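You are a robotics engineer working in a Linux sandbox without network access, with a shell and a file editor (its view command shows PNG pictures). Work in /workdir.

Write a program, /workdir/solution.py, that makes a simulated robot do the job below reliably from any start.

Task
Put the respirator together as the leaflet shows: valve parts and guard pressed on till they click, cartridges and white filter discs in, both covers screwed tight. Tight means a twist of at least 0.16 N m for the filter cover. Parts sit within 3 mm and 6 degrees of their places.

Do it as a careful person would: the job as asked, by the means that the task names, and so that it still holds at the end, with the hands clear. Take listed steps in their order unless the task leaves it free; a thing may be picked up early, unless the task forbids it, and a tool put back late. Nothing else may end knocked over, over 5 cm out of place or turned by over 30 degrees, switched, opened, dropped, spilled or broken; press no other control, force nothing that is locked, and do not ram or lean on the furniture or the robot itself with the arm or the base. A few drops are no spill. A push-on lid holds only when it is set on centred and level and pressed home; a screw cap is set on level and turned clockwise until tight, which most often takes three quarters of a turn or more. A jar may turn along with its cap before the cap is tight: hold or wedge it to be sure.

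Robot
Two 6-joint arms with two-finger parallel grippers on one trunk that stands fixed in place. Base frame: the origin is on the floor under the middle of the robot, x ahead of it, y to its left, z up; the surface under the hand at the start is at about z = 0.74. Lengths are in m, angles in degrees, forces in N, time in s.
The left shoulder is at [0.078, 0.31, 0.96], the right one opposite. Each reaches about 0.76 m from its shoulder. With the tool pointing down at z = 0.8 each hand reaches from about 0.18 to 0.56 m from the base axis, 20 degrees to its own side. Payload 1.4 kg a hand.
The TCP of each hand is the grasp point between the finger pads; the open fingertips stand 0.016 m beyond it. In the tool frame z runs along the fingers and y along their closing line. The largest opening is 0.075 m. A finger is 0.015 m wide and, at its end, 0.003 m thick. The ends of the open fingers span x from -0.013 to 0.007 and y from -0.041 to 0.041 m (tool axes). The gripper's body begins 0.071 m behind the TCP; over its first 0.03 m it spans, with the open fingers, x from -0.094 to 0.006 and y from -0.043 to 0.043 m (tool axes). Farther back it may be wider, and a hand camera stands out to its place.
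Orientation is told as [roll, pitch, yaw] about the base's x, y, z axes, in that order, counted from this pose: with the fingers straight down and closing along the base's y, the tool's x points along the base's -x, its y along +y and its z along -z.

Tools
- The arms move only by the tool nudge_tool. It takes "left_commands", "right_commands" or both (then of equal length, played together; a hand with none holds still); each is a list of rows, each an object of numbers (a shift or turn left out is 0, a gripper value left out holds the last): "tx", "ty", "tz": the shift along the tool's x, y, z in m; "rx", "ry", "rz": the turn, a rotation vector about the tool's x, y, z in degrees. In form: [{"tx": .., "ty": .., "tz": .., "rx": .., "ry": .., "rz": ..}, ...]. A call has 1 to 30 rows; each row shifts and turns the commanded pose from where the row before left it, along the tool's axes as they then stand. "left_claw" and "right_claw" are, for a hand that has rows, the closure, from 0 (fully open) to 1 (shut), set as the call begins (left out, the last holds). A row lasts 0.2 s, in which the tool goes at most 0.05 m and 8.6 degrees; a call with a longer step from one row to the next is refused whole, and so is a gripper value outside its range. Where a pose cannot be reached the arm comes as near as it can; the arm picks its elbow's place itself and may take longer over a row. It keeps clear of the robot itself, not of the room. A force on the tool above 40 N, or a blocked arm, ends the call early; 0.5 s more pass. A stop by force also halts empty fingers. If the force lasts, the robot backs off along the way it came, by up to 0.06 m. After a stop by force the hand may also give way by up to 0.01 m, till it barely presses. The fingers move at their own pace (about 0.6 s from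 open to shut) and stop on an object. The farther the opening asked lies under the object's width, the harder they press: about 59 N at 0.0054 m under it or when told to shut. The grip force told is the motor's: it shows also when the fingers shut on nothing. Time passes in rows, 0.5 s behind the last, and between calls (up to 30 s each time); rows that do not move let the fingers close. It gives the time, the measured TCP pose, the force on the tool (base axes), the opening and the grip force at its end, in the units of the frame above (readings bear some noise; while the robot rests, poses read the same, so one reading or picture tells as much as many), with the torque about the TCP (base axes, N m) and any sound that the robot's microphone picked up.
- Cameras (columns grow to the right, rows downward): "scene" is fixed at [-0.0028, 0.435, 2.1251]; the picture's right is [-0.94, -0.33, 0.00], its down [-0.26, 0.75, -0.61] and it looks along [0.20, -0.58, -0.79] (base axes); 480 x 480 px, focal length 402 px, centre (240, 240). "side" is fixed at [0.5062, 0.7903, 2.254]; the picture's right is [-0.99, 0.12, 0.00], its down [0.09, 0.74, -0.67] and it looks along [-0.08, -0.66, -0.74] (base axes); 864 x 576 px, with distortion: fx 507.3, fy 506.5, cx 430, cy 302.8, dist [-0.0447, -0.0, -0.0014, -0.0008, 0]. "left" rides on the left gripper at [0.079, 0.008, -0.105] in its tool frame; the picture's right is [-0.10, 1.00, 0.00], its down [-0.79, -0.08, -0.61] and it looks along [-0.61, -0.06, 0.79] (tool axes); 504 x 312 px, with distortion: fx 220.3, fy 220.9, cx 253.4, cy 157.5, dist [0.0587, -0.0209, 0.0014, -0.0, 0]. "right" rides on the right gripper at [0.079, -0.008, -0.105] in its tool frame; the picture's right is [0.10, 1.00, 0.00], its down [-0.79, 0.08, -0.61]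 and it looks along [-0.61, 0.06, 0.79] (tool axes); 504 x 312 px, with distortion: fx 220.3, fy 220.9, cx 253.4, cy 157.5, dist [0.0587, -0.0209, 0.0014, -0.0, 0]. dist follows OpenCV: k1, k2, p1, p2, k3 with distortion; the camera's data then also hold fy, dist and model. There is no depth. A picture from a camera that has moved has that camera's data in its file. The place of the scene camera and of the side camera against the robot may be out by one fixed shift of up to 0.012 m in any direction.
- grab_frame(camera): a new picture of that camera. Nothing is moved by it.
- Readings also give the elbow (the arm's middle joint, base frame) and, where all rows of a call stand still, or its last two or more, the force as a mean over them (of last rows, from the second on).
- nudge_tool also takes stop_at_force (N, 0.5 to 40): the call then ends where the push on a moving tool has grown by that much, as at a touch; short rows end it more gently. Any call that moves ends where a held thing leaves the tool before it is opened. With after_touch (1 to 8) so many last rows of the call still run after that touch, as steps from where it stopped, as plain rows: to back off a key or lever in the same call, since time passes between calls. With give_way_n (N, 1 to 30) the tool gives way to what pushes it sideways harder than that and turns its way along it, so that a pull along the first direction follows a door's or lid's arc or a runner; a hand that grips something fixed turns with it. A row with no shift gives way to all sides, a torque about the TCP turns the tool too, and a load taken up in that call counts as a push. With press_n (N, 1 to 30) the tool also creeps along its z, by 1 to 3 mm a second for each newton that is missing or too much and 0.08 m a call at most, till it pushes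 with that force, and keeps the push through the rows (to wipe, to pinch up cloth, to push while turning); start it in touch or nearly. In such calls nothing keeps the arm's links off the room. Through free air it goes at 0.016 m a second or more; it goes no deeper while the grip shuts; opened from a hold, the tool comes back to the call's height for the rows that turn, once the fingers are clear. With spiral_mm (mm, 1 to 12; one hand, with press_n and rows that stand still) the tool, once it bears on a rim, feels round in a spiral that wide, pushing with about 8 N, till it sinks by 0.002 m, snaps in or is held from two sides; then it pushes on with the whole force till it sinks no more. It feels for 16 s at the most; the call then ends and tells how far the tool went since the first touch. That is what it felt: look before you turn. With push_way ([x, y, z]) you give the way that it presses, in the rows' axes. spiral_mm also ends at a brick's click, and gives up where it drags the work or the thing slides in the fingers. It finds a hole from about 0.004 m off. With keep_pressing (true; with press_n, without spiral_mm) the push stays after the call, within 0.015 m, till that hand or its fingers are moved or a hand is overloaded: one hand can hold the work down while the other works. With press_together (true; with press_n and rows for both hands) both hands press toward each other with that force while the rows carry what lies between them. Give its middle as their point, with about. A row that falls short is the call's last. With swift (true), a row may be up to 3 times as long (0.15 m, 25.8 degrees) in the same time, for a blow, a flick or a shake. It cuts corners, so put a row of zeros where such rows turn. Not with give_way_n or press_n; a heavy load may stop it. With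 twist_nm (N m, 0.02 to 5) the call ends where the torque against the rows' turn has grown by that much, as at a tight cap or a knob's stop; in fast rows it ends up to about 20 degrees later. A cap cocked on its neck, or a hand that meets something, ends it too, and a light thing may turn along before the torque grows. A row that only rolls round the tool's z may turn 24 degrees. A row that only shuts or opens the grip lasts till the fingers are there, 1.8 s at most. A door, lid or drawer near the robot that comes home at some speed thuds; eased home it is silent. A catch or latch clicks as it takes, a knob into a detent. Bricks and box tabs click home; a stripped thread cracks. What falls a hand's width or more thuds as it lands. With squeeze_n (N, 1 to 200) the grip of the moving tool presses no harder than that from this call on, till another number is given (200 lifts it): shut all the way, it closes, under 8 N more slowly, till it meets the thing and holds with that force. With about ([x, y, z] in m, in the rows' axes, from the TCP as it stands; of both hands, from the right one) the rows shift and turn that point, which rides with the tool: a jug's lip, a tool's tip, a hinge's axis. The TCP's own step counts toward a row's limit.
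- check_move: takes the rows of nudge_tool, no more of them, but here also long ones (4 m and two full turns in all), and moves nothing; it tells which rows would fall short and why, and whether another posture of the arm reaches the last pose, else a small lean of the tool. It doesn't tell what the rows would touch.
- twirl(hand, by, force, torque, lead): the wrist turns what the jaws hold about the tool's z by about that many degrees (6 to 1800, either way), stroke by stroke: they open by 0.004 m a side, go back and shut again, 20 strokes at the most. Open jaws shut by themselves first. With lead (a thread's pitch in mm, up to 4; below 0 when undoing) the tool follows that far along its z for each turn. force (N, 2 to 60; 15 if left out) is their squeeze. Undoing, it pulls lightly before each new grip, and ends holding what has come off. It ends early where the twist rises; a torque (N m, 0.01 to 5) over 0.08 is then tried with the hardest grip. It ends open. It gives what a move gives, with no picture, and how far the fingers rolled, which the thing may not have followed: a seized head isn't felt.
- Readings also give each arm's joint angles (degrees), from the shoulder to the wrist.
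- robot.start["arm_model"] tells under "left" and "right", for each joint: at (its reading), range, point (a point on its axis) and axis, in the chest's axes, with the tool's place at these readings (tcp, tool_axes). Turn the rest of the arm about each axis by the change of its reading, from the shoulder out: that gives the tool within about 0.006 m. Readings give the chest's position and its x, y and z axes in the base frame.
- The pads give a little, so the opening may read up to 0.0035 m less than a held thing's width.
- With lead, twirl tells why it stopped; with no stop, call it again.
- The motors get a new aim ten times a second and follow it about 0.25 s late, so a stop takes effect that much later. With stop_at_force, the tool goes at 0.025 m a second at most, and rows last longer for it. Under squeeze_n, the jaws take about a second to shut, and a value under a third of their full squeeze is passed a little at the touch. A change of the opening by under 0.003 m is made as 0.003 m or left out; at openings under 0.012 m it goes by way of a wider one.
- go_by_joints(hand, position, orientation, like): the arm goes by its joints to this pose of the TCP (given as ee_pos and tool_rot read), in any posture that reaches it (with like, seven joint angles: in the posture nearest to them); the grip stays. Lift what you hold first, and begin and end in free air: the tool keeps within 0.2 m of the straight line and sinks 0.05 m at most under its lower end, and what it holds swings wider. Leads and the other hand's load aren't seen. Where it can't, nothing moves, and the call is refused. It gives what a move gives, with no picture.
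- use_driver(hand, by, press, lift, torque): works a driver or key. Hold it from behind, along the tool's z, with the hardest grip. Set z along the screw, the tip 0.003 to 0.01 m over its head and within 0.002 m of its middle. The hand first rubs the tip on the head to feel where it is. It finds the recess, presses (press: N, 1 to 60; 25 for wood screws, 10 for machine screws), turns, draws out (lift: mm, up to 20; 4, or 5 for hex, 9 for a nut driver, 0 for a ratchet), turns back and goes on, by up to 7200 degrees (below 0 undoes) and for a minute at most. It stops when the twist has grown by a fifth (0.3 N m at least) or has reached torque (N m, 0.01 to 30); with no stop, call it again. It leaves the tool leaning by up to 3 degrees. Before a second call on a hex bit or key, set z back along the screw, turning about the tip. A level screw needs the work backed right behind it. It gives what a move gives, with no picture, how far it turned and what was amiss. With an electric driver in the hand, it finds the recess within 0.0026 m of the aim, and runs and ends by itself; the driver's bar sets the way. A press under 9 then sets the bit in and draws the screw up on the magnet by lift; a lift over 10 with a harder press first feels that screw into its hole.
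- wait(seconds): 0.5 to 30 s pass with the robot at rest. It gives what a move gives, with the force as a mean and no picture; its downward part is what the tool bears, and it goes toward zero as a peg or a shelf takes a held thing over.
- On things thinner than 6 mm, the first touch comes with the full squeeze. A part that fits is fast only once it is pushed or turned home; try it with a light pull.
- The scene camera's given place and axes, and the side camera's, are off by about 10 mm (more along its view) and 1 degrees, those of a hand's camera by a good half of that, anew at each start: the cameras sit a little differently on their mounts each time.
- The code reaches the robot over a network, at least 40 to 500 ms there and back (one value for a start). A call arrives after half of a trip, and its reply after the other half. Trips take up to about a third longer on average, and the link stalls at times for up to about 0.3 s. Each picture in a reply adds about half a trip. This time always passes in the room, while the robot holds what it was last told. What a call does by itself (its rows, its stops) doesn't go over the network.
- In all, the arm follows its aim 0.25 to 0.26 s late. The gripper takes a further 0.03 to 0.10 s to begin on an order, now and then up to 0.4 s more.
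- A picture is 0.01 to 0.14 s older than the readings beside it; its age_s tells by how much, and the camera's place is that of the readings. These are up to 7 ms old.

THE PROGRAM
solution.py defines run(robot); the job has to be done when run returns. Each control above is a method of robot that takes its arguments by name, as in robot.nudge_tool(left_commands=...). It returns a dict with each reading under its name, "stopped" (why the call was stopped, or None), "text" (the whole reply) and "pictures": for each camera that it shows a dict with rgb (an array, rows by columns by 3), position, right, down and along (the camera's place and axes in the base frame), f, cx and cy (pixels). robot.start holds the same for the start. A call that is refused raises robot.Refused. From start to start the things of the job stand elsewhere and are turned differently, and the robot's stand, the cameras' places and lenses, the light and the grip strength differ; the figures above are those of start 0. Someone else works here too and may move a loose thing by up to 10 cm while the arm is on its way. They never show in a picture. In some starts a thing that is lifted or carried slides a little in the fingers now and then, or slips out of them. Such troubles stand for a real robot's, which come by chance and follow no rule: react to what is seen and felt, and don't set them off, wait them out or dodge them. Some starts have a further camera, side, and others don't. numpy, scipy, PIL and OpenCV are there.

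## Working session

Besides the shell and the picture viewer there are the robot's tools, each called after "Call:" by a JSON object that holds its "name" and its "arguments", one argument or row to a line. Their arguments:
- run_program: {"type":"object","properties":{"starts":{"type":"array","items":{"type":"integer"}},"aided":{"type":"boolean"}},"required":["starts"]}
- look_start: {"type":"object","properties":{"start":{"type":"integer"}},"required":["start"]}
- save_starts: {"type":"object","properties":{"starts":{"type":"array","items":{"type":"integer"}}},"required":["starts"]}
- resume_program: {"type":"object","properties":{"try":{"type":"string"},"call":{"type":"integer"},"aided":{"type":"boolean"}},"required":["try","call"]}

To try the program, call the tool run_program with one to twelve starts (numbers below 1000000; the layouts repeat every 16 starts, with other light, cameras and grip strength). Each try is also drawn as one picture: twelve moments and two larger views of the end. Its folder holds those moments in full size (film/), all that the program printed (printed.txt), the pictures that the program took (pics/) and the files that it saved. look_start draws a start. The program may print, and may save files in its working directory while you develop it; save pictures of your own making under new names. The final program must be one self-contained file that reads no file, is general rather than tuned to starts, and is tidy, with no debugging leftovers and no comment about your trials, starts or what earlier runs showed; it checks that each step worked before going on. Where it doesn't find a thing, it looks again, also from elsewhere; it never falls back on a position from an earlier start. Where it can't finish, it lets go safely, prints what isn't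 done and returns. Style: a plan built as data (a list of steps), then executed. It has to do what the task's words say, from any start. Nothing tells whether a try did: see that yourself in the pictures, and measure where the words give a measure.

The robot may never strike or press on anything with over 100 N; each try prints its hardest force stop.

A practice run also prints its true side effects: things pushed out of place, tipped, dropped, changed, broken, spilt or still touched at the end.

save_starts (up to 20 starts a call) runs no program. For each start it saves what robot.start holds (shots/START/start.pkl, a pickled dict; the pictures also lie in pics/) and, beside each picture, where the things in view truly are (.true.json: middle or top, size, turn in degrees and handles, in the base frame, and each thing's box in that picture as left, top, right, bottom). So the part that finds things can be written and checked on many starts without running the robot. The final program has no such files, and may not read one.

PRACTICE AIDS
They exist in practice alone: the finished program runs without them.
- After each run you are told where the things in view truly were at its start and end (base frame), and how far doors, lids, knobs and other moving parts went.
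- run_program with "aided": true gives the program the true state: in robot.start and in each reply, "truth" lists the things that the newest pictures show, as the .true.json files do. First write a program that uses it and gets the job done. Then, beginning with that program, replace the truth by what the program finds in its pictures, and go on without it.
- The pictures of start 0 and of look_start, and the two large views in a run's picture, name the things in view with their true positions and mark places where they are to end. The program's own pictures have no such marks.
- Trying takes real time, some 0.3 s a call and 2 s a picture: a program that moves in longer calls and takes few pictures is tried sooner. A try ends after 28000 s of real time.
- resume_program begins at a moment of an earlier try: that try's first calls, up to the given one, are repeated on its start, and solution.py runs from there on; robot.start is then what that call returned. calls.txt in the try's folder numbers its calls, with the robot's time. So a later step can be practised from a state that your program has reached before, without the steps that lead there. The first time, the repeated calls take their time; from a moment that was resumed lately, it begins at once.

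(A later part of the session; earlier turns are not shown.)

```bash
cd /workdir; ls; ls -d runs/039* 2>/dev/null; wc -l src/*.py; ls dev
```

```text
dev
pics
runs
shots
solution.py
src
start0
runs/039_start17
runs/039_start20
runs/039_start24
runs/039_start25
runs/039_start26
runs/039_start27
runs/039_start28
runs/039_start29
runs/039_start30
runs/039_start31
  146 src/a_geom.py
  159 src/b_shapes.py
  193 src/c_filter.py
  216 src/d_sight.py
  115 src/e_find.py
  194 src/f_move.py
  187 src/g_scene.py
  232 src/h_plan.py
  472 src/i_job.py
 1914 total
D.pkl
a.png
an1.py
an2.py
ba.py
ba1.py
ba2.pkl
ba2.py
bl.py
build.py
cal.py
cam0.py
contr.py
contr2.py
crop.py
dl.py
dump.py
e0.png
e1.png
e2.png
e3.png
e4.png
e5.png
ed.py
fg.py
fing.pkl
fing.py
fing2.py
hooks.py
ikv.py
ikv2.py
ikv3.py
ikv4.py
ikv5.py
ikv6.py
jq.py
kfit.py
kin.py
kin0.py
lag.py
lg.sh
lib0.py
m1.py
m_left.png
m_right.png
mk.py
mont.py
mv.py
ov.py
p_ik.py
rel.py
replay.py
res.py
show.py
t.py
t19.py
t23.py
t31.py
t32.py
t36.py
t37.py
t38.py
t39.py
t40.py
t_det.py
t_det2.py
t_ekf.py
t_face.py
t_plan.py
t_reach.py
t_ring.py
t_str.py
t_sur.py
tg.sh
v1.py
v2.py
v3.py
v4.py
wh.py
wh2.py
x1.py
x2.py
x3.py
x_hop.py
x_play.py
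x_snap.py
xlib.py
zoom1.py
```

```bash
cd /workdir; cat src/a_geom.py src/b_shapes.py src/c_filter.py
```

```text
"""Puts the respirator together as its leaflet shows.

The hand cameras find the parts by colour and pattern and measure them by fitting
their outlines. One Kalman filter holds the parts' poses together with the errors of
the arms and cameras, so each picture also tells where the fingers truly are.
The job is the list PLAN at the end of this file; run() works through it.
"""
from collections import namedtuple
from itertools import product

import cv2
import numpy as np
from scipy.ndimage import gaussian_filter1d
from scipy.spatial import cKDTree
from scipy.spatial.transform import Rotation

MM = 0.001
DEG = np.pi / 180
UP = np.array([0.0, 0.0, 1.0])
HANDS = ("left", "right")
SIDE = {"left": 1, "right": -1}
OTHER = {"left": "right", "right": "left"}


# ---------------------------------------------------------------- poses

def norm(v):
    return float(np.linalg.norm(v))


def skew(v):
    return np.array([[0, -v[2], v[1]], [v[2], 0, -v[0]], [-v[1], v[0], 0]])


def rot(v):
    """The rotation matrix of a rotation vector."""
    angle = norm(v)
    if angle < 1e-12:
        return np.eye(3)
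    k = skew(np.asarray(v) / angle)
    return np.eye(3) + np.sin(angle) * k + (1 - np.cos(angle)) * k @ k


def rotvec(matrix):
    return Rotation.from_matrix(matrix).as_rotvec()


def turn_onto(a, b):
    """The least rotation that takes the unit vector a to the unit vector b."""
    axis = np.cross(a, b)
    return rot(axis / max(norm(axis), 1e-12) * np.arctan2(norm(axis), a @ b))


class Pose:
    """A rigid motion: a rotation R, then a shift t."""

    def __init__(self, t=(0, 0, 0), R=None):
        self.t = np.array(t, float)
        self.R = np.eye(3) if R is None else R

    def __matmul__(self, other):
        return Pose(self.t + self.R @ other.t, self.R @ other.R)

    def __call__(self, points):
        return np.asarray(points) @ self.R.T + self.t

    def inv(self):
        return Pose(-self.R.T @ self.t, self.R.T)

    def shifted(self, shift):
        return Pose(self.t + shift, self.R)

    def nudged(self, step):
        """Shifted by step[:3] and turned about its own origin by step[3:]."""
        return Pose(self.t + step[:3], rot(step[3:]) @ self.R)

    def step_to(self, other):
        return np.r_[other.t - self.t, rotvec(other.R @ self.R.T)]


POINTING_DOWN = np.diag([-1.0, 1.0, -1.0])


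def tool_axes(heading, lean):
    """Fingers down, leaning by 'lean' toward the compass direction 'heading'."""
    return rot(UP * heading) @ rot([0, -lean, 0]) @ POINTING_DOWN


# ---------------------------------------------------------------- the arms' geometry

JOINT_ZERO = np.array([0, 0, 90, 0, 90, 0]) * DEG
JOINT_LOW = np.array([-148, -88, 2, -88, 2, -118]) * DEG
JOINT_HIGH = np.array([173, 118, 175, 88, 178, 118]) * DEG
JOINT_POINTS = np.array([[0.06, 0, 0], [0.08, 0, 0], [0.08, 0, 0.264],
                         [0.325, 0, 0.324], [0.399, 0, 0.324], [0.4343, 0, 0.324]])
TCP_AT_ZERO = Pose([0.5653, 0, 0.28], np.array([[0.0, 0, 1], [0, 1, 0], [-1, 0, 0]]))
UPPER_ARM = 0.264
FOREARM = np.hypot(0.245, 0.06)
FOREARM_SLANT = np.arctan2(0.06, 0.245)


def arm_base(hand):
    return np.array([0, 0.3 * SIDE[hand], 0.96])


def forward(hand, q):
    """The tool's pose, its Jacobian and the joints' places at the joint angles q."""
    s = SIDE[hand]
    axes = np.array([[0, 0, -s], [0, 1, 0], [0, 1, 0], [0, 1, 0], [0, 0, s], [-s, 0, 0]], float)
    link = Pose(arm_base(hand))
    points, ways = [], []
    for point, axis, angle in zip(JOINT_POINTS, axes, q - JOINT_ZERO):
        points.append(link(point))
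        ways.append(link.R @ axis)
        turn = rot(axis * angle)
        link = link @ Pose(point - turn @ point, turn)
    tool = link @ TCP_AT_ZERO
    points, ways = np.array(points), np.array(ways)
    return tool, np.vstack([np.cross(ways, tool.t - points).T, ways.T]), points


def inverse(hand, tool):
    """The joint angles (elbow up) for a tool pose, and how much stretch the arm has left."""
    s = SIDE[hand]
    flange = tool @ TCP_AT_ZERO.inv()
    wrist = flange(JOINT_POINTS[4]) - arm_base(hand) - JOINT_POINTS[0]
    azimuth = np.arctan2(wrist[1], wrist[0])
    axes = rot(-UP * azimuth) @ flange.R
    pitch = np.arctan2(-axes[2, 0], axes[0, 0])
    swing = np.arcsin(np.clip(axes[1, 0], -1, 1))
    roll = np.arctan2(-axes[1, 2], axes[1, 1])
    out = np.hypot(wrist[0], wrist[1]) - 0.02 - 0.074 * np.cos(pitch)
    up = wrist[2] + 0.074 * np.sin(pitch)
    span = np.hypot(out, up)
    bend = np.arccos(np.clip((span ** 2 - UPPER_ARM ** 2 - FOREARM ** 2) / (2 * UPPER_ARM * FOREARM), -1, 1))
    shoulder = np.arctan2(out, up) - np.arctan2(FOREARM * np.sin(bend), UPPER_ARM + FOREARM * np.cos(bend))
    elbow = bend - np.pi / 2 + FOREARM_SLANT
    q = np.array([-s * azimuth, shoulder, elbow, pitch - shoulder - elbow, s * swing, -s * roll])
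    return q + JOINT_ZERO, UPPER_ARM + FOREARM - span


def read_pose(reply, hand):
    turn = Rotation.from_euler("xyz", reply[hand + "_tool_rot"], degrees=True).as_matrix()
    return Pose(reply[hand + "_ee_pos"], turn @ POINTING_DOWN)



# ---------------------------------------------------------------- the things' shapes

TABLE_Z, BOARD_Z, STAND_Z = 0.740, 0.748, 0.7565
BOARD_HALF = np.array([0.15, 0.33])
BOARD_STANDS = (((-0.095, 0.075), 0.021), ((-0.05, 0.265), 0.02), ((-0.05, -0.265), 0.02))   # places and radii
LEAFLET_LEAN = 34 * DEG
BODY_FRONT, BODY_TOP = 0.155, 0.835

# Each stuff with the mix of red, green and blue that falls off at its border.
# Where two stuffs meet, the one listed first tells what to look for.
DARK = (-0.33, -0.33, -0.33)
STUFFS = {"b": (-1, 0, 1),        # blue
          "o": (1, -1, 0),        # orange
          "t": (-1, 0.5, 0.5),    # teal
          "r": DARK,              # the cartridge's rings and the seat's holes
          "c": (0.6, -0.5, -0.6),  # the cartridge's brown band
          "w": (-0.35, 0, 0.95),  # white, and bright metal
          "n": DARK,              # inside the facepiece's tubes
          "k": DARK,              # black
          "d": (-1, 0, 0.5),      # the facepiece's grey dome
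          "x": (0, 0, 0)}         # anything else
ELSE = len(STUFFS) - 1
CONTRAST = np.array(list(STUFFS.values()), np.float32)


class Lathe:
    """A turned solid. Its profile lists (radius, height) in mm, with a stuff for each stretch;
    'rims' are the corners and 'walls' the stretches that show as outlines; 'fine' rims show only from near."""

    def __init__(self, profile, stuffs, rims=(), walls=(), at=(0, 0, 0), stretch=1.0, fine=()):
        self.profile = np.array(profile, float) * MM
        self.stuffs = np.array([list(STUFFS).index(s) for s in stuffs])
        self.rims, self.walls, self.fine = list(rims), walls, list(fine)
        self.at = np.array(at, float) * MM
        self.scale = np.array([1, stretch, 1])
        self.r0, self.z0 = self.profile[:-1].T
        run, rise = np.diff(self.profile, axis=0).T
        self.rise = np.where(rise == 0, 1e-6, rise)
        self.slope = run / self.rise

    def hit(self, eye, rays):
        """How far along each ray it is met first, and the stuff there."""
        c, d = (eye - self.at) / self.scale, rays / self.scale
        radius, growth = self.r0 + self.slope * (c[2] - self.z0), self.slope * d[:, 2:]
        a = (d[:, :2] ** 2).sum(1, keepdims=True) - growth ** 2
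        b = d[:, :2] @ c[:2, None] - radius * growth
        with np.errstate(all="ignore"):
            root = np.sqrt(b ** 2 - a * (c[:2] @ c[:2] - radius ** 2))
            t = np.stack([(-b - root) / a, (root - b) / a])
            share = (c[2] + t * d[:, 2:] - self.z0) / self.rise
            t = np.where((t > 0) & (share >= 0) & (share <= 1), t, np.inf).min(0)
        return t.min(1), self.stuffs[t.argmin(1)]

    def outline(self, eye, spacing):
        """Points on its rims and silhouettes as seen from the eye, with their tangents."""
        points, tangents = [np.zeros((0, 3))], [np.zeros((0, 3))]
        near = spacing < 5 * MM * np.sqrt(abs(eye[2]) / norm(eye))
        for radius, z in self.profile[self.rims + self.fine if near else self.rims]:
            a = np.linspace(0, 2 * np.pi, int(np.clip(2 * np.pi * radius / spacing, 10, 72)), False)
            points.append(np.c_[radius * np.cos(a), radius * np.sin(a), z + 0 * a])
            tangents.append(np.c_[-np.sin(a), np.cos(a), 0 * a])
        c = eye - self.at
        for i in self.walls:
            cosine = (self.r0[i] + self.slope[i] * (c[2] - self.z0[i])) / max(np.hypot(c[0], c[1]), 1e-6)
            count = int(np.clip(abs(self.rise[i]) / spacing, 1, 12))
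            up = (np.arange(count) + 0.5) / count * self.rise[i]
            for side in (1, -1) if abs(cosine) < 1 else ():
                a = np.arctan2(c[1], c[0]) + side * np.arccos(cosine)
                along = np.array([self.slope[i] * np.cos(a), self.slope[i] * np.sin(a), 1])
                points.append([self.r0[i] * np.cos(a), self.r0[i] * np.sin(a), self.z0[i]] + np.outer(up, along))
                tangents.append(np.tile(along, (count, 1)))
        return np.vstack(points) + self.at, np.vstack(tangents)


def valve_disc(radius, stuff):
    return [Lathe([(0, 12), (6.3, 12), (6.3, 0.8), (radius, 0.8), (radius, 0), (0, 0)], stuff * 5, [1, 3], [1])]


def drum(radius, low, high, stuffs):
    return [Lathe([(0, high), (radius, high), (radius, low), (0, low)], stuffs, [1, 2], [1])]


def mound(radius, height, at, stretch):
    a = np.array([90, 60, 35, 15, 0]) * DEG
    profile = np.c_[radius * np.cos(a), height * np.sin(a)].tolist() + [(radius, -at[2])]
    return Lathe(profile, "ddddd", at=at, stretch=stretch)


CUP_AT = [np.array([48.0, 10.0, 78.0]), np.array([-48.0, 10.0, 78.0])]
PORT_AT = np.array([0, -51.6, 56.6])
PORT, CUPS = ("port",), ("first cup", "second cup")
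SITES = {site: at * [MM, MM, 0] for site, at in zip(PORT + CUPS, [PORT_AT] + CUP_AT)}
RUBBER, KNOB = ("orange", "blue"), 12.6 * MM
RING_RADII = (5, 10, 15, 20, 24.45)
SHAPES = {
    "facepiece": [Lathe([(0, -26), (30.6, -26), (30.6, 0), (31.2, 0), (31.2, -26.2), (27, -26.3), (15, -58)],
                        "nnkkkk", [2, 3, 4], [3], at) for at in CUP_AT]
    + [Lathe([(0, -7), (12.6, -7), (12.6, 0), (16.2, 0), (16.2, -6.4), (19.5, -6.4), (19.5, -25), (19.5, -45)],
             "nnkkkkk", [2, 3, 5], [3, 5], PORT_AT),
       mound(56.4, 35.3, (0, -15.5, 13.5), 0.93), mound(38.4, 56.8, (0, 15.8, 1.6), 1.42)],
    "seat": [Lathe([(0, 22), (2.7, 22), (2.7, 14), (15.1, 14), (15.1, 5), (11.5, 5), (11.5, 0), (0, 0)],
                   "w" * 7, [3, 4, 6], [3, 5])]
    + [Lathe([(0, 14.05), (2.8, 14.05)], "r", [1], at=(8.5 * np.cos(a), 8.5 * np.sin(a), 0))
       for a in np.arange(6) * 60 * DEG],
    "orange": valve_disc(13.5, "o"),
    "guard": drum(19.65, 0, 32.6, "kkk"),
    "blue": valve_disc(15.9, "b"),
    "cartridge": [Lathe([(0, 26)] + [(r + d, 26) for r in RING_RADII for d in (-1, 1)]
                        + [(28.5, 26), (28.9, 24.2), (28.9, 2), (28.9, 0), (0, 0)],
                        "wr" * 5 + "wwcwx", range(11, 14), [12], fine=range(3, 11))],
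    "white": drum(28.2, -0.9, 3.2, "www"),
    "cover": [Lathe([(0, 31.9), (25.4, 31.9), (34.7, 31.9), (34.7, 0), (31.5, 0)], "xttt", [1, 2, 3], [2])],
}
RADIUS = {"facepiece": 0.085, "seat": 0.015, "orange": 0.0135, "guard": 0.02, "blue": 0.016,
          "cartridge": 0.029, "white": 0.0285, "cover": 0.035}
HEIGHT = {"facepiece": 0.078, "seat": 0.022, "orange": 0.012, "guard": 0.034, "blue": 0.012,
          "cartridge": 0.026, "white": 0.006, "cover": 0.033}
# Discs that cover the facepiece seen from above: centre and radius in mm, and whether it stands on them.
FOOTPRINT = [((0, -13, 0), 56, True), ((0, 35, 0), 36, True), (PORT_AT, 20, False)] + [(at, 35, False) for at in CUP_AT]
NAMES = {"facepiece": "facepiece", "seat": "valve seat", "orange": "orange valve disc", "guard": "valve guard",
         "blue": "blue valve disc", "cartridge": "cartridge", "white": "white filter disc", "cover": "filter cover"}

# The right hand's two fingers in mm, with y counted outward from the finger's inner face:
# the edges that its camera sees, and the other corners.
FINGER_EDGES = np.array([
    [[-30.14, 0.25, -13.63], [-7.53, -0.04, 13.23], [3.88, 0.17, 14.04], [5.58, 2.04, 13.04],
     [4.61, 7.58, -13.64], [4.44, 19.8, -42.6]],
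    [[-26.88, 0.38, -10.78], [-6.53, -0.04, 13.73], [5.0, 0.05, 14.33], [5.84, 1.87, 13.45],
     [6.6, 6.54, -14.96], [7.72, 17.55, -43.87]]])
FINGER_BACK = np.array([[-59, 0, -47], [-59, 10, -47], [6, 0, -66], [6, 24, -66], [6, 22, -48], [-59, 0, -66]])


def finger_points(hand, which, opening, corners):
    """Corners of a finger in the tool's frame."""
    points = np.array(corners) * MM + [0, opening / 2, 0]
    return points * [1, (1 - 2 * which) * SIDE[hand], 1]


def box(low, high):
    return np.array([[x, y, z] for x in (low[0], high[0]) for y in (low[1], high[1]) for z in (low[2], high[2])]) * MM


def hand_hulls(hand, opening):
    """Convex lumps that make up a hand, in the tool's frame: fingers, carriage, rail, motor and camera."""
    lumps = []
    for which, edges in enumerate(FINGER_EDGES):
        lumps.append(finger_points(hand, which, opening, np.vstack([edges[:5], [[6, 0, -14]]])))
        lumps.append(finger_points(hand, which, opening, np.vstack([edges[[0, 4, 5]], [[6, 0, -14]], FINGER_BACK])))
    half = opening / 2 / MM + 26
    return lumps + [box((-88, -half, -75), (6, half, -47)), box((-94, -43, -101), (6, 43, -66)),
                    box((-74, -30, -170), (-14, 30, -101)), box((66, -24, -133), (101, 24, -100))]


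def filled(lump, steps=5):
    """Points all over a convex lump."""
    i, j = np.triu_indices(len(lump), 1)
    shares = np.arange(1, steps)[:, None, None] / steps
    return np.vstack([lump, (lump[i] * shares + lump[j] * (1 - shares)).reshape(-1, 3)])

# ---------------------------------------------------------------- what is known, and how well

JOINT_PLAY = np.array([0.15, 0, 0, 0, 0.08, 0.06]) * DEG
JOINT_DOUBT = np.array([1.5, 3, 3, 3, 1.5, 4]) * DEG


def doubt(shift_mm, turn_deg):
    """Six standard deviations; each argument is one number or three."""
    return np.r_[np.ones(3) * shift_mm * MM, np.ones(3) * turn_deg * DEG]


DRIFT = doubt(1.2, 0.2)


def camera_mount(hand):
    s = -SIDE[hand]
    axes = np.array([[0.098 * s, 0.995, 0], [-0.787, 0.077 * s, -0.612], [-0.609, 0.060 * s, 0.791]])
    return Pose([0.079, -0.008 * s, -0.105], Rotation.from_matrix(axes.T).as_matrix())


def carried(jacobian, offset):
    """The Jacobian of a frame that rides at this offset on another."""
    return np.vstack([jacobian[:3] - skew(offset) @ jacobian[3:], jacobian[3:]])


def turned(R, jacobian):
    return np.vstack([R @ jacobian[:3], R @ jacobian[3:]])


class Frame:
    """Something whose pose against its parent (None: the base) is estimated."""

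    def __init__(self, belief, pose, sigmas, parent=None):
        self.belief, self.local, self.parent = belief, pose, parent
        self.slot = belief.enrol(self, sigmas)

    def correct(self, step):
        self.local = self.local.nudged(step)

    @property
    def pose(self):
        return self.parent.pose @ self.local if self.parent else self.local

    def locate(self):
        """Its pose in the base frame, and how that changes with the filter's state."""
        base, jacobian = self.parent.locate() if self.parent else (Pose(), self.belief.blank())
        pose = base @ self.local
        jacobian = carried(jacobian, pose.t - base.t)
        jacobian[:, self.slot] += turned(base.R, np.eye(6))
        return pose, jacobian

    def against(self, frame):
        """The same in another frame's axes."""
        pose, jacobian = self.locate()
        if frame is None:
            return pose, jacobian
        base, other = frame.locate()
        return base.inv() @ pose, turned(base.R.T, jacobian - carried(other, pose.t - base.t))

    def spread(self, frame=None):
        jacobian = self.against(frame)[1]
        return jacobian @ self.belief.cov @ jacobian.T

    def hand_to(self, parent):
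        """From now on it rides on another parent."""
        self.local, jacobian = self.against(parent)
        self.parent = parent
        change = np.eye(len(self.belief.cov))
        change[self.slot] = jacobian
        self.belief.cov = change @ self.belief.cov @ change.T

    def loosen(self, sigmas):
        """It may have moved by about this much along its parent's axes."""
        self.belief.cov[self.slot, self.slot] += np.diag(sigmas ** 2)

    def restart(self, pose, sigmas, parent=None):
        self.local, self.parent = pose, parent
        self.belief.cov[self.slot, :] = self.belief.cov[:, self.slot] = 0
        self.loosen(sigmas)


class Tool(Frame):
    """Where a hand truly is: its joints' readings, their offsets, their play and a slow drift."""

    def __init__(self, belief, hand, q):
        self.belief, self.hand, self.parent = belief, hand, None
        self.slot = belief.enrol(self, np.r_[JOINT_DOUBT, DRIFT])
        self.q, self.play, self.error = q, np.zeros(6), np.zeros(12)
        self.opening = 0.075
        self.camera = Frame(belief, camera_mount(hand), doubt(5, 0.6), self)

    def correct(self, step):
        self.error = self.error + step

    @property
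    def pose(self):
        return forward(self.hand, self.q + self.error[:6] - self.play)[0].nudged(self.error[6:])

    def locate(self):
        pose, by_joint, _ = forward(self.hand, self.q + self.error[:6] - self.play)
        jacobian = self.belief.blank()
        jacobian[:, self.slot] = np.hstack([by_joint, np.eye(6)])
        return pose.nudged(self.error[6:]), jacobian

    def loosen(self, sigmas):
        self.belief.cov[self.slot, self.slot] += np.diag(np.r_[np.zeros(6), sigmas ** 2])

    def moved_to(self, q):
        kept = np.exp(-norm(q - self.q) / 0.8)
        self.play = np.clip(self.play + q - self.q, -JOINT_PLAY, JOINT_PLAY)
        self.q = q
        drift = slice(self.slot.start + 6, self.slot.stop)
        self.error[6:] *= kept
        self.belief.cov[drift, :] *= kept
        self.belief.cov[:, drift] *= kept
        self.loosen(DRIFT * np.sqrt(1 - kept ** 2))

    def joints_for(self, pose):
        """What the joints read when the hand is truly at this pose, and the stretch left."""
        q, stretch = inverse(self.hand, pose.nudged(-self.error[6:]))
        return q - self.error[:6] + self.play, stretch


class Part(Frame):
    """A part of the respirator; its frame lies in the middle of its foot."""

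    def __init__(self, belief, kind):
        super().__init__(belief, Pose(), np.zeros(6))
        self.kind = kind
        self.seen = 0       # in how many pictures since it was found; 0 while its place is unknown
        self.missed = 0     # in how many pictures in a row it should have shown, and did not
        self.site = None    # where on the facepiece it has been fitted
        self.firm = False   # whether it is done with, and counts as a piece of the facepiece
        self.turned = 0.0   # how far it has been screwed on
        self.tight = False

    @property
    def middle(self):
        return self.pose(UP * HEIGHT[self.kind] / 2)

    @property
    def squash(self):
        """The matrix by which the fingers flatten it."""
        if self.kind not in RUBBER or not isinstance(self.parent, Tool):
            return np.eye(3)
        closing = self.local.R[1]
        return np.eye(3) - np.clip(1 - self.parent.opening / KNOB, 0, 0.8) * np.outer(closing, closing)


class Belief:
    """An extended Kalman filter over all frames."""

    def __init__(self):
        self.cov = np.zeros((0, 0))
        self.frames = []

    @property
    def parts(self):
        """The parts whose places are known."""
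        return [frame for frame in self.frames if isinstance(frame, Part) and frame.seen]

    def snapshot(self):
        return self.cov.copy(), [dict(vars(frame)) for frame in self.frames]

    def restore(self, snapshot):
        self.cov = snapshot[0]
        for frame, state in zip(self.frames, snapshot[1]):
            vars(frame).update(state)

    def blank(self):
        return np.zeros((6, len(self.cov)))

    def enrol(self, frame, sigmas):
        slot = slice(len(self.cov), len(self.cov) + len(sigmas))
        self.cov = np.pad(self.cov, (0, len(sigmas)))
        self.cov[slot, slot] = np.diag(sigmas ** 2)
        self.frames.append(frame)
        return slot

    def observe(self, thing, frame, pose, rows, values=0.0):
        """Takes in that rows @ (the step from 'pose' to the thing's pose in the frame) = values, give or take 1."""
        total = np.zeros(len(self.cov))
        for _ in range(2):
            now, jacobian = thing.against(frame)
            H = rows @ jacobian
            gain = np.linalg.solve(H @ self.cov @ H.T + np.eye(len(H)), H @ self.cov).T
            step = gain @ (values - rows @ pose.step_to(now) + H @ total) - total
            for each in self.frames:
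                each.correct(step[each.slot])
            total += step
        rest = np.eye(len(self.cov)) - gain @ H
        self.cov = rest @ self.cov @ rest.T + gain @ gain.T
```

```bash
cd /workdir; cat src/d_sight.py src/e_find.py
```

```text
# ---------------------------------------------------------------- measuring in pictures

def sample(image, pixels, how=cv2.INTER_LINEAR):
    return cv2.remap(image, pixels.astype(np.float32), None, how, borderMode=cv2.BORDER_REPLICATE)


class View:
    """One picture of a hand camera."""

    def __init__(self, tool, picture, tools):
        self.tool, self.camera, self.belief = tool, tool.camera, tool.belief
        self.rgb = picture["rgb"].astype(np.float32)
        self.size = np.array(self.rgb.shape[1::-1])
        self.focal = np.array([picture["f"], picture.get("fy", picture["f"])])
        self.centre = np.array([picture["cx"], picture["cy"]]) - 0.5
        self.dist = np.array(picture.get("dist", np.zeros(5)), float)
        self.tools, self.q = tools, tool.q
        self.blind = np.zeros(self.rgb.shape[:2], np.uint8)
        self.found = {}     # for each thing, which points of its outline were found

    @property
    def eye(self):
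        """Where the camera was, by what is known of the arm now."""
        return forward(self.tool.hand, self.q + self.tool.error[:6])[0] @ self.camera.local

    def project(self, points):
        """Pixels of points given in the camera's frame."""
        x, y = np.moveaxis(points[..., :2] / np.maximum(points[..., 2:], 0.004), -1, 0)
        k1, k2, p1, p2, k3 = self.dist
        r = np.minimum(x * x + y * y, 2.2)
        scale = 1 + r * (k1 + r * (k2 + r * k3)) + np.clip(2 * (p1 * y + p2 * x), -0.02, 0.02)
        return np.stack([x * scale + p2 * r, y * scale + p1 * r], -1) * self.focal + self.centre

    def rays(self, pixels):
        """Directions in the camera's frame."""
        rays = np.c_[(pixels - self.centre) / self.focal, np.ones(len(pixels))]
        for _ in range(4):
            rays[:, :2] += (pixels - self.project(rays)) / self.focal
        return rays

    def flow(self, pose, points):
        """Pixels of a thing's points, and how they move with a step of its pose in the camera's frame."""
        pixels = self.project(pose(points))
        moves = [self.project(pose.nudged(step * 1e-5)(points)) - pixels for step in np.eye(6)]
        return pixels, np.stack(moves, -1) * 1e5

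    def mask_hands(self):
        """Blinds the picture where a hand or the other arm is in the way."""
        self.blind[:] = 0
        to_camera = self.camera.pose.inv()
        for tool in self.tools:
            lumps = hand_hulls(tool.hand, tool.opening)
            if tool is self.tool:
                lumps = map(tool.pose, lumps[:4] + [box((-94, -62, -130), (7, 62, -60))])
            else:
                joints = forward(tool.hand, tool.q + tool.error[:6])[2]
                cube = box((-35,) * 3, (35,) * 3)
                lumps = [*map(tool.pose, lumps + [box((-10, -30, -150), (100, 30, -85))]),
                         *(np.vstack([joints[i] + cube, joints[j] + cube]) for i, j in ((1, 2), (2, 3), (3, 5)))]
            for lump in lumps:
                points = to_camera(filled(lump, 6))
                points = points[points[:, 2] > 0.008]
                if len(points) > 2:
                    cv2.fillConvexPoly(self.blind, cv2.convexHull(self.project(points).round().astype(np.int32)), 1)
        self.blind[[0, -1]] = self.blind[:, [0, -1]] = 1
        self.blind = cv2.dilate(self.blind, np.ones((7, 7), np.uint8))

    def open_at(self, pixels):
        return sample(self.blind, pixels.reshape(len(pixels), -1, 2), cv2.INTER_NEAREST).reshape(pixels.shape[:-1]) == 0

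    def cast(self, rays, own=None, own_pose=None):
        """For rays in the camera's frame: how far they go, what stuff they meet and whether it is the own part's."""
        far, stuff, mine = np.full(len(rays), np.inf), np.full(len(rays), ELSE), np.zeros(len(rays), bool)
        units = rays / np.linalg.norm(rays, axis=1, keepdims=True)
        to_camera = self.camera.pose.inv()
        for part in self.belief.parts:
            riding = part.firm and part.parent is own
            pose = own_pose if part is own else own_pose @ part.local if riding else to_camera @ part.pose
            middle = pose(UP * HEIGHT[part.kind] / 2)
            near = np.flatnonzero(middle @ middle - (units @ middle) ** 2 < RADIUS[part.kind] ** 2 * 1.2
                                  + HEIGHT[part.kind] ** 2 / 4)
            unsquash = np.linalg.inv(part.squash)
            for lathe in SHAPES[part.kind] if len(near) else ():
                t, met = lathe.hit(pose.inv().t @ unsquash, rays[near] @ pose.R @ unsquash)
                first = t < far[near]
                far[near[first]], stuff[near[first]], mine[near[first]] = t[first], met[first], part is own or riding
        return far, stuff, mine

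    def normals(self, pose, points, tangents):
        along = self.project(pose(points + 1e-5 * tangents)) - self.project(pose(points))
        return along[:, ::-1] * [1, -1] / np.maximum(np.linalg.norm(along, axis=1, keepdims=True), 1e-12)

    def outline(self, part, pose):
        """The borders of a part that should show at this pose in the camera's frame: their points,
        their normals in the picture, pointing away from the telling stuff, and that stuff."""
        spacing = 3 * max(pose.t[2], 0.08) / self.focal[0]
        points, tangents = [], []
        for piece in [part] + [each for each in self.belief.parts if each.firm and each.parent is part]:
            local = Pose() if piece is part else piece.local
            for lathe in SHAPES[piece.kind]:
                places, ways = lathe.outline(np.linalg.solve(piece.squash, (pose @ local).inv().t), spacing)
                points.append(local(places @ piece.squash))
                tangents.append(ways @ piece.squash @ local.R.T)
        points, tangents = np.vstack(points), np.vstack(tangents)
        pixels, normals = self.project(pose(points)), self.normals(pose, points, tangents)
        inside = (pose(points)[:, 2] > 0.02) & (np.abs(pixels - self.centre) < self.size / 2 + 20).all(1)
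        points, pixels, normals = points[inside], pixels[inside], normals[inside]
        if not len(points):
            return points, normals, np.zeros(0, int)
        rays = np.vstack([pose(points), self.rays(pixels - 0.3 * normals), self.rays(pixels + 0.3 * normals)])
        far, stuff, mine = (each.reshape(3, -1) for each in self.cast(rays, part, pose))
        behind = stuff[1] < stuff[2]
        shown = (far[0] > 0.992) & (stuff[1] != stuff[2]) & (mine[1] | mine[2])
        return points[shown], np.where(behind[:, None], normals, -normals)[shown], stuff[1:].min(0)[shown]

    def snap(self, pose, spread, points, normals, stuffs):
        """The step, among those that the spread allows, which lays an outline best onto the picture."""
        some = slice(None, None, 1 + len(points) // 90)
        points, normals, stuffs = points[some], normals[some], stuffs[some]
        pixels, flow = self.flow(pose, points)
        root = np.linalg.cholesky(spread + 1e-12 * np.eye(6))
        _, sizes, modes = np.linalg.svd((flow @ root).reshape(-1, 6) / np.sqrt(len(points)), full_matrices=False)
        steps, sizes = root @ modes[:4].T / sizes[:4], sizes[:4]
        best, reach = np.zeros(4), np.minimum(3.5 * sizes, 45)
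        while reach.max() > 1.6:
            pitch = 1.0
            while np.prod(2 * (reach // pitch) + 1) > 2500:
                pitch *= 1.2
            grid = np.meshgrid(*[np.arange(-(r // pitch), r // pitch + 1) * pitch for r in reach])
            tries = best + np.stack(grid, -1).reshape(-1, 4)
            places = pixels + np.einsum("nij,hj->hni", flow @ steps, tries)
            soft = cv2.GaussianBlur(self.rgb, (0, 0), 0.6 * pitch)
            aside = normals * max(1.2, 0.8 * pitch)
            fall = ((sample(soft, places - aside) - sample(soft, places + aside)) * CONTRAST[stuffs]).sum(-1)
            score = (np.tanh(fall / 20) * self.open_at(places)).mean(1) - 0.004 * ((tries / sizes) ** 2).sum(1)
            best, reach = tries[score.argmax()], np.minimum(reach, 1.5 * pitch)
        return steps @ best

    def borders(self, pixels, normals, stuffs, reach):
        """How far along each normal the nearest fitting border lies, and how strong it is."""
        offsets = np.arange(-reach - 1.5, reach + 1.6, 0.25)
        places = pixels[:, None] + offsets[:, None] * normals[:, None]
        profile = (sample(self.rgb, places, cv2.INTER_CUBIC) * CONTRAST[stuffs][:, None]).sum(-1)
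        fall = -4 * gaussian_filter1d(profile, 2.5, axis=1, order=1, mode="nearest")[:, 5:-5]
        before, at, after = fall[:, :-2], fall[:, 1:-1], fall[:, 2:]
        offsets = offsets[6:-6]
        score = np.where((at > before) & (at >= after), at, 0) * np.exp(-0.5 * (offsets / reach) ** 2)
        pick = np.arange(len(score)), score.argmax(1)
        bend = np.minimum(before[pick] - 2 * at[pick] + after[pick], -1e-6)
        found = offsets[pick[1]] + np.clip(0.125 * (before[pick] - after[pick]) / bend, -0.2, 0.2)
        return found, np.where(score[pick] > 2, at[pick], 0)

    def fit(self, thing, outline, sigmas=None, least=None, count=0):
        """Lays an outline onto the picture and tells the filter if enough of it is found: the more,
        the less sure its place was. Returns whether it was, or None where too little of it is in sight.
        With sigmas, it is sought only that far from its place; least and count are the share and the
        number of its points that must be found."""
        prior = thing.against(self.camera)[0]
        if sigmas is None:
            spread = thing.spread(self.camera)
        else:
            root = turned(self.camera.pose.R.T, np.diag(sigmas))
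            spread = root @ root.T
        points, normals, stuffs = outline(prior)
        if len(points) < 10 or self.open_at(self.project(prior(points))).sum() < 10:
            return None
        flow = self.flow(prior, points)[1].reshape(-1, 6)
        unsure = np.sqrt(np.mean(np.sum(flow @ spread * flow, 1)))
        least = least or np.interp(unsure, [1.5, 5], [0.5, 0.6] if len(points) > 150 else [0.55, 0.72])
        step = self.snap(prior, spread, points, normals, stuffs)
        points, normals, stuffs = outline(prior.nudged(step))
        if len(points) < 10:
            return None
        certainty = np.linalg.inv(spread + 1e-12 * np.eye(6))
        for reach in (3, 2.5, 1.75, 1.5):
            pose = prior.nudged(step)
            pixels, flow = self.flow(pose, points)
            offsets, strength = self.borders(pixels, normals, stuffs, reach)
            shown = self.open_at(pixels)
            # Besides the pose, each stuff may look a little too wide, and the whole a little shifted.
            slack = np.c_[(stuffs[:, None] == np.unique(stuffs)) * 0.35, normals * 0.2]
            rows = np.c_[np.einsum("ni,nij->nj", normals, flow), slack]
            weights = shown * np.clip(strength / 12, 0, 1) ** 2 / 0.45 ** 2 / (1 + (offsets / (0.35 * reach)) ** 2)
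            A, b = rows.T * weights @ rows, rows.T * weights @ offsets
            through = A[:6, 6:] @ np.linalg.inv(A[6:, 6:] + np.eye(slack.shape[1]))
            A, b = A[:6, :6] - through @ A[6:, :6], b[:6] - through @ b[6:]
            step = step + np.linalg.solve(A + certainty, b - certainty @ step)
        if shown.sum() < max(10, 0.25 * len(shown)):
            return None
        found = self.found[thing] = ((strength > 2.5) & (np.abs(offsets) < 1.1))[shown]
        if step @ certainty @ step > 45 or found.mean() < least or found.sum() < count:
            return False
        sizes, ways = np.linalg.eigh(A)
        sizes = np.sqrt(np.maximum(sizes, 1e-3))
        self.belief.observe(thing, self.camera, pose, (ways * sizes).T, ways.T @ b / sizes)
        return True

    def measure(self, part, *demands, **more):
        return self.fit(part, lambda pose: self.outline(part, pose), *demands, **more)

    def measure_fingers(self):
        """The empty, open fingers tell how the camera sits on its hand."""
        tool = self.tool
        stations = np.r_[np.linspace(0.05, 0.95, 14), 1.2, 1.5, 1.8, 2.5, np.linspace(3.08, 3.9, 8), np.linspace(4.1, 4.9, 12)]
        points, tangents = [], []
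        for which, edges in enumerate(FINGER_EDGES):
            corners = finger_points(tool.hand, which, tool.opening, edges)
            along = np.diff(corners, axis=0)[stations.astype(int)]
            points.append(corners[stations.astype(int)] + along * (stations % 1)[:, None])
            tangents.append(along * (1 - 2 * which) * SIDE[tool.hand])
        points, tangents = np.vstack(points), np.vstack(tangents)
        black = np.full(len(points), list(STUFFS).index("k"))
        self.blind[:] = 0
        self.fit(tool, lambda pose: (points, self.normals(pose, points, tangents), black))
        self.mask_hands()

# ---------------------------------------------------------------- finding things in pictures

CELL = 2 * MM
GRID_X, GRID_Y = 0.1 + np.arange(350) * CELL, -0.6 + np.arange(600) * CELL
GRID = np.dstack(np.meshgrid(GRID_X, GRID_Y, indexing="ij"))
COMPASS = np.c_[np.cos(np.arange(16) * np.pi / 8), np.sin(np.arange(16) * np.pi / 8)]
# How a round thing stands out: the mix of log red, green and blue that is higher on it and by how much,
# the radii that show this colour, a radius just outside, and the heights of its top and its foot (mm).
LOOKS = {"blue": ((-0.3, -0.7, 1), 0.4, (0, 10), 20, 3, 0),
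         "orange": ((1, -1, 0), 0.25, (0, 8), 18, 3, 0),
         "cover": ((-1, 1, 0), 0.5, (29,), 40, 32, 0),
         "white": ((0, 0, 1), 0.3, (0, 12, 23), 34, 3, -3),
         "seat": ((0, 0, 1), 0.2, (3, 13), 20, 14, 0),
         "guard": ((-0.3, -0.4, -0.3), 0.4, (0, 16), 25, 33, 0),
         "cup": ((-1, 0, 0), 0.5, (14, 26), 37, 0, -34),
         "port": ((-1, 0, 0), 0.4, (6, 13), 24, 0, -20)}


def moved(image, offset):
    """A map whose cells hold what lies at this offset from them."""
    shift = np.float32([[1, 0, -offset[1] / CELL], [0, 1, -offset[0] / CELL]])
    return cv2.warpAffine(image, shift, image.shape[::-1], flags=cv2.INTER_NEAREST, borderValue=np.nan)


class Overhead:
    """A view laid flat, to search it for things that stand upright."""

    def __init__(self, view):
        self.view, self.eye = view, view.eye
        self.logs = np.log(view.rgb + 10)

    def flat(self, image, z, zoom=1):
        """The image on the plane at height z; not a number where it does not show that."""
        points = self.eye.inv()(np.insert(GRID[2::5, 2::5], 2, z, axis=2))
        pixels = cv2.resize(self.view.project(points).astype(np.float32), None, fx=5 * zoom, fy=5 * zoom)
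        depth = cv2.resize(points[..., 2].astype(np.float32), None, fx=5 * zoom, fy=5 * zoom)
        hidden = (sample(self.view.blind, pixels, cv2.INTER_NEAREST) > 0) | (depth < 0.05) | (depth > 0.5)
        return np.where(hidden, np.float32("nan"), sample(image, pixels))

    def rings(self, z):
        """How much the picture looks like circles within circles round each cell."""
        grey = self.flat(self.logs.mean(2), z, 2)
        slope = cv2.Sobel(grey, -1, 0, 1) + 1j * cv2.Sobel(grey, -1, 1, 0)
        with np.errstate(invalid="ignore"):
            grain = np.nan_to_num(slope ** 2 / (np.abs(slope) ** 2 + 0.15 ** 2))
        offsets = np.arange(-13, 14)[:, None] + 1j * np.arange(-13, 14)
        kernel = (np.abs(np.abs(offsets) - 7.5) < 5) * np.exp(2j * np.angle(offsets))
        return sum(cv2.filter2D(cv2.resize(part(grain), None, fx=0.5, fy=0.5, interpolation=cv2.INTER_AREA), -1, part(kernel))
                   for part in (np.real, np.imag)) / np.abs(kernel).sum()

    def likeness(self, kind, z):
        """For each cell, from 0 to about 1: how much it looks as if such a thing stood there with its foot at z."""
        if kind == "cartridge":
            return self.rings(z + HEIGHT[kind]) / 0.6
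        mix, step, inner, outer, top, foot = LOOKS[kind]
        colour = self.logs @ np.float32(mix)
        upper, lower = self.flat(colour, z + top * MM), self.flat(colour, z + foot * MM)
        total, count = 0, 0
        for way in COMPASS * MM:
            inside = np.min([moved(upper, way * radius) for radius in inner], 0)
            facing = (self.eye.t[0] - GRID_X[:, None]) * way[0] + (self.eye.t[1] - GRID_Y) * way[1] > 0
            rise = inside - np.where(facing, moved(lower, way * outer), moved(upper, way * outer))
            total, count = total + np.nan_to_num(np.clip(rise / step, 0, 1)), count + np.isfinite(rise)
        return cv2.GaussianBlur(total / np.maximum(count, 14), (0, 0), 1)

    def places(self, kind):
        """The likeliest poses of a loose part."""
        z = BOARD_Z + (0.005 if kind == "white" else -0.001)
        score = self.likeness(kind, z)
        peaks = (score >= 0.72) & (score == cv2.dilate(score, np.ones((21, 21))))
        return [Pose([*place, z]) for place in GRID[peaks][np.argsort(-score[peaks])[:4]]]

    def facepiece_places(self, tops):
        """The likeliest pose of the facepiece, given for each site what shows there and at what height."""
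        maps = {top: self.likeness(top[0], BOARD_Z + top[1]) for top in set(tops.values())}
        best, places = 0.6, []
        for yaw in np.arange(0, 360, 5) * DEG:
            turn = rot(UP * yaw)
            scores = np.nan_to_num([moved(maps[top], turn @ SITES[site]) for site, top in tops.items()])
            score = (scores.sum(0) + scores.min(0)) / 4
            if score.max() > best:
                best, places = score.max(), [Pose([*GRID.reshape(-1, 2)[score.argmax()], BOARD_Z], turn)]
        return places


def find_furniture(views):
    """From the survey's views: the board's pose, and a height map of all that stays in its place."""
    stack = np.array([[each.flat(each.logs[..., colour].copy(), BOARD_Z) for colour in range(3)]
                      for each in map(Overhead, views)])
    red, green, blue = np.ma.median(np.ma.masked_invalid(stack), axis=0).filled(0)
    wood, best = np.clip(red - blue, 0.1, 0.4), -np.inf
    offsets = np.dstack(np.meshgrid(np.arange(-110, 111), np.arange(-180, 181), indexing="ij")) * CELL
    for yaw in np.arange(-12, 12.1, 0.5) * DEG:
        turn = rot(UP * yaw)
        kernel = np.float32((np.abs(offsets @ turn[:2, :2]) < BOARD_HALF).all(2))
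        score = cv2.filter2D(wood, -1, kernel / kernel.sum(), borderType=cv2.BORDER_CONSTANT)
        if score.max() > best:
            best, board = score.max(), Pose([*GRID.reshape(-1, 2)[score.argmax()], BOARD_Z], turn)

    local = (GRID - board.t[:2]) @ board.R[:2, :2]
    on_board = (np.abs(local) < BOARD_HALF).all(2)
    heights = np.where(on_board, BOARD_Z, TABLE_Z)
    for place, radius in BOARD_STANDS:
        heights[np.linalg.norm(local - place, axis=2) < radius] = STAND_Z
    heights[GRID_X < BODY_FRONT] = BODY_TOP

    behind = (local[..., 0] > BOARD_HALF[0] + 0.004) & (np.abs(local[..., 1]) < 0.35)
    paper = cv2.morphologyEx(np.uint8(behind & (blue > np.median(green[on_board]) - 0.08)), cv2.MORPH_OPEN, np.ones((5, 25)))
    x, y = local[(paper > 0) if paper.sum() > 1500 else behind].T
    foot = np.percentile(x, 0.5)
    ends = np.percentile(y[x < foot + 0.03], [0, 100]) + [-0.01, 0.01]
    slope = np.clip((local[..., 0] - foot) / np.tan(LEAFLET_LEAN), 0, 0.27)
    leaflet = TABLE_Z + slope * (local[..., 1] > ends[0]) * (local[..., 1] < ends[1])
    return board, np.float32(np.maximum(heights, leaflet))
```

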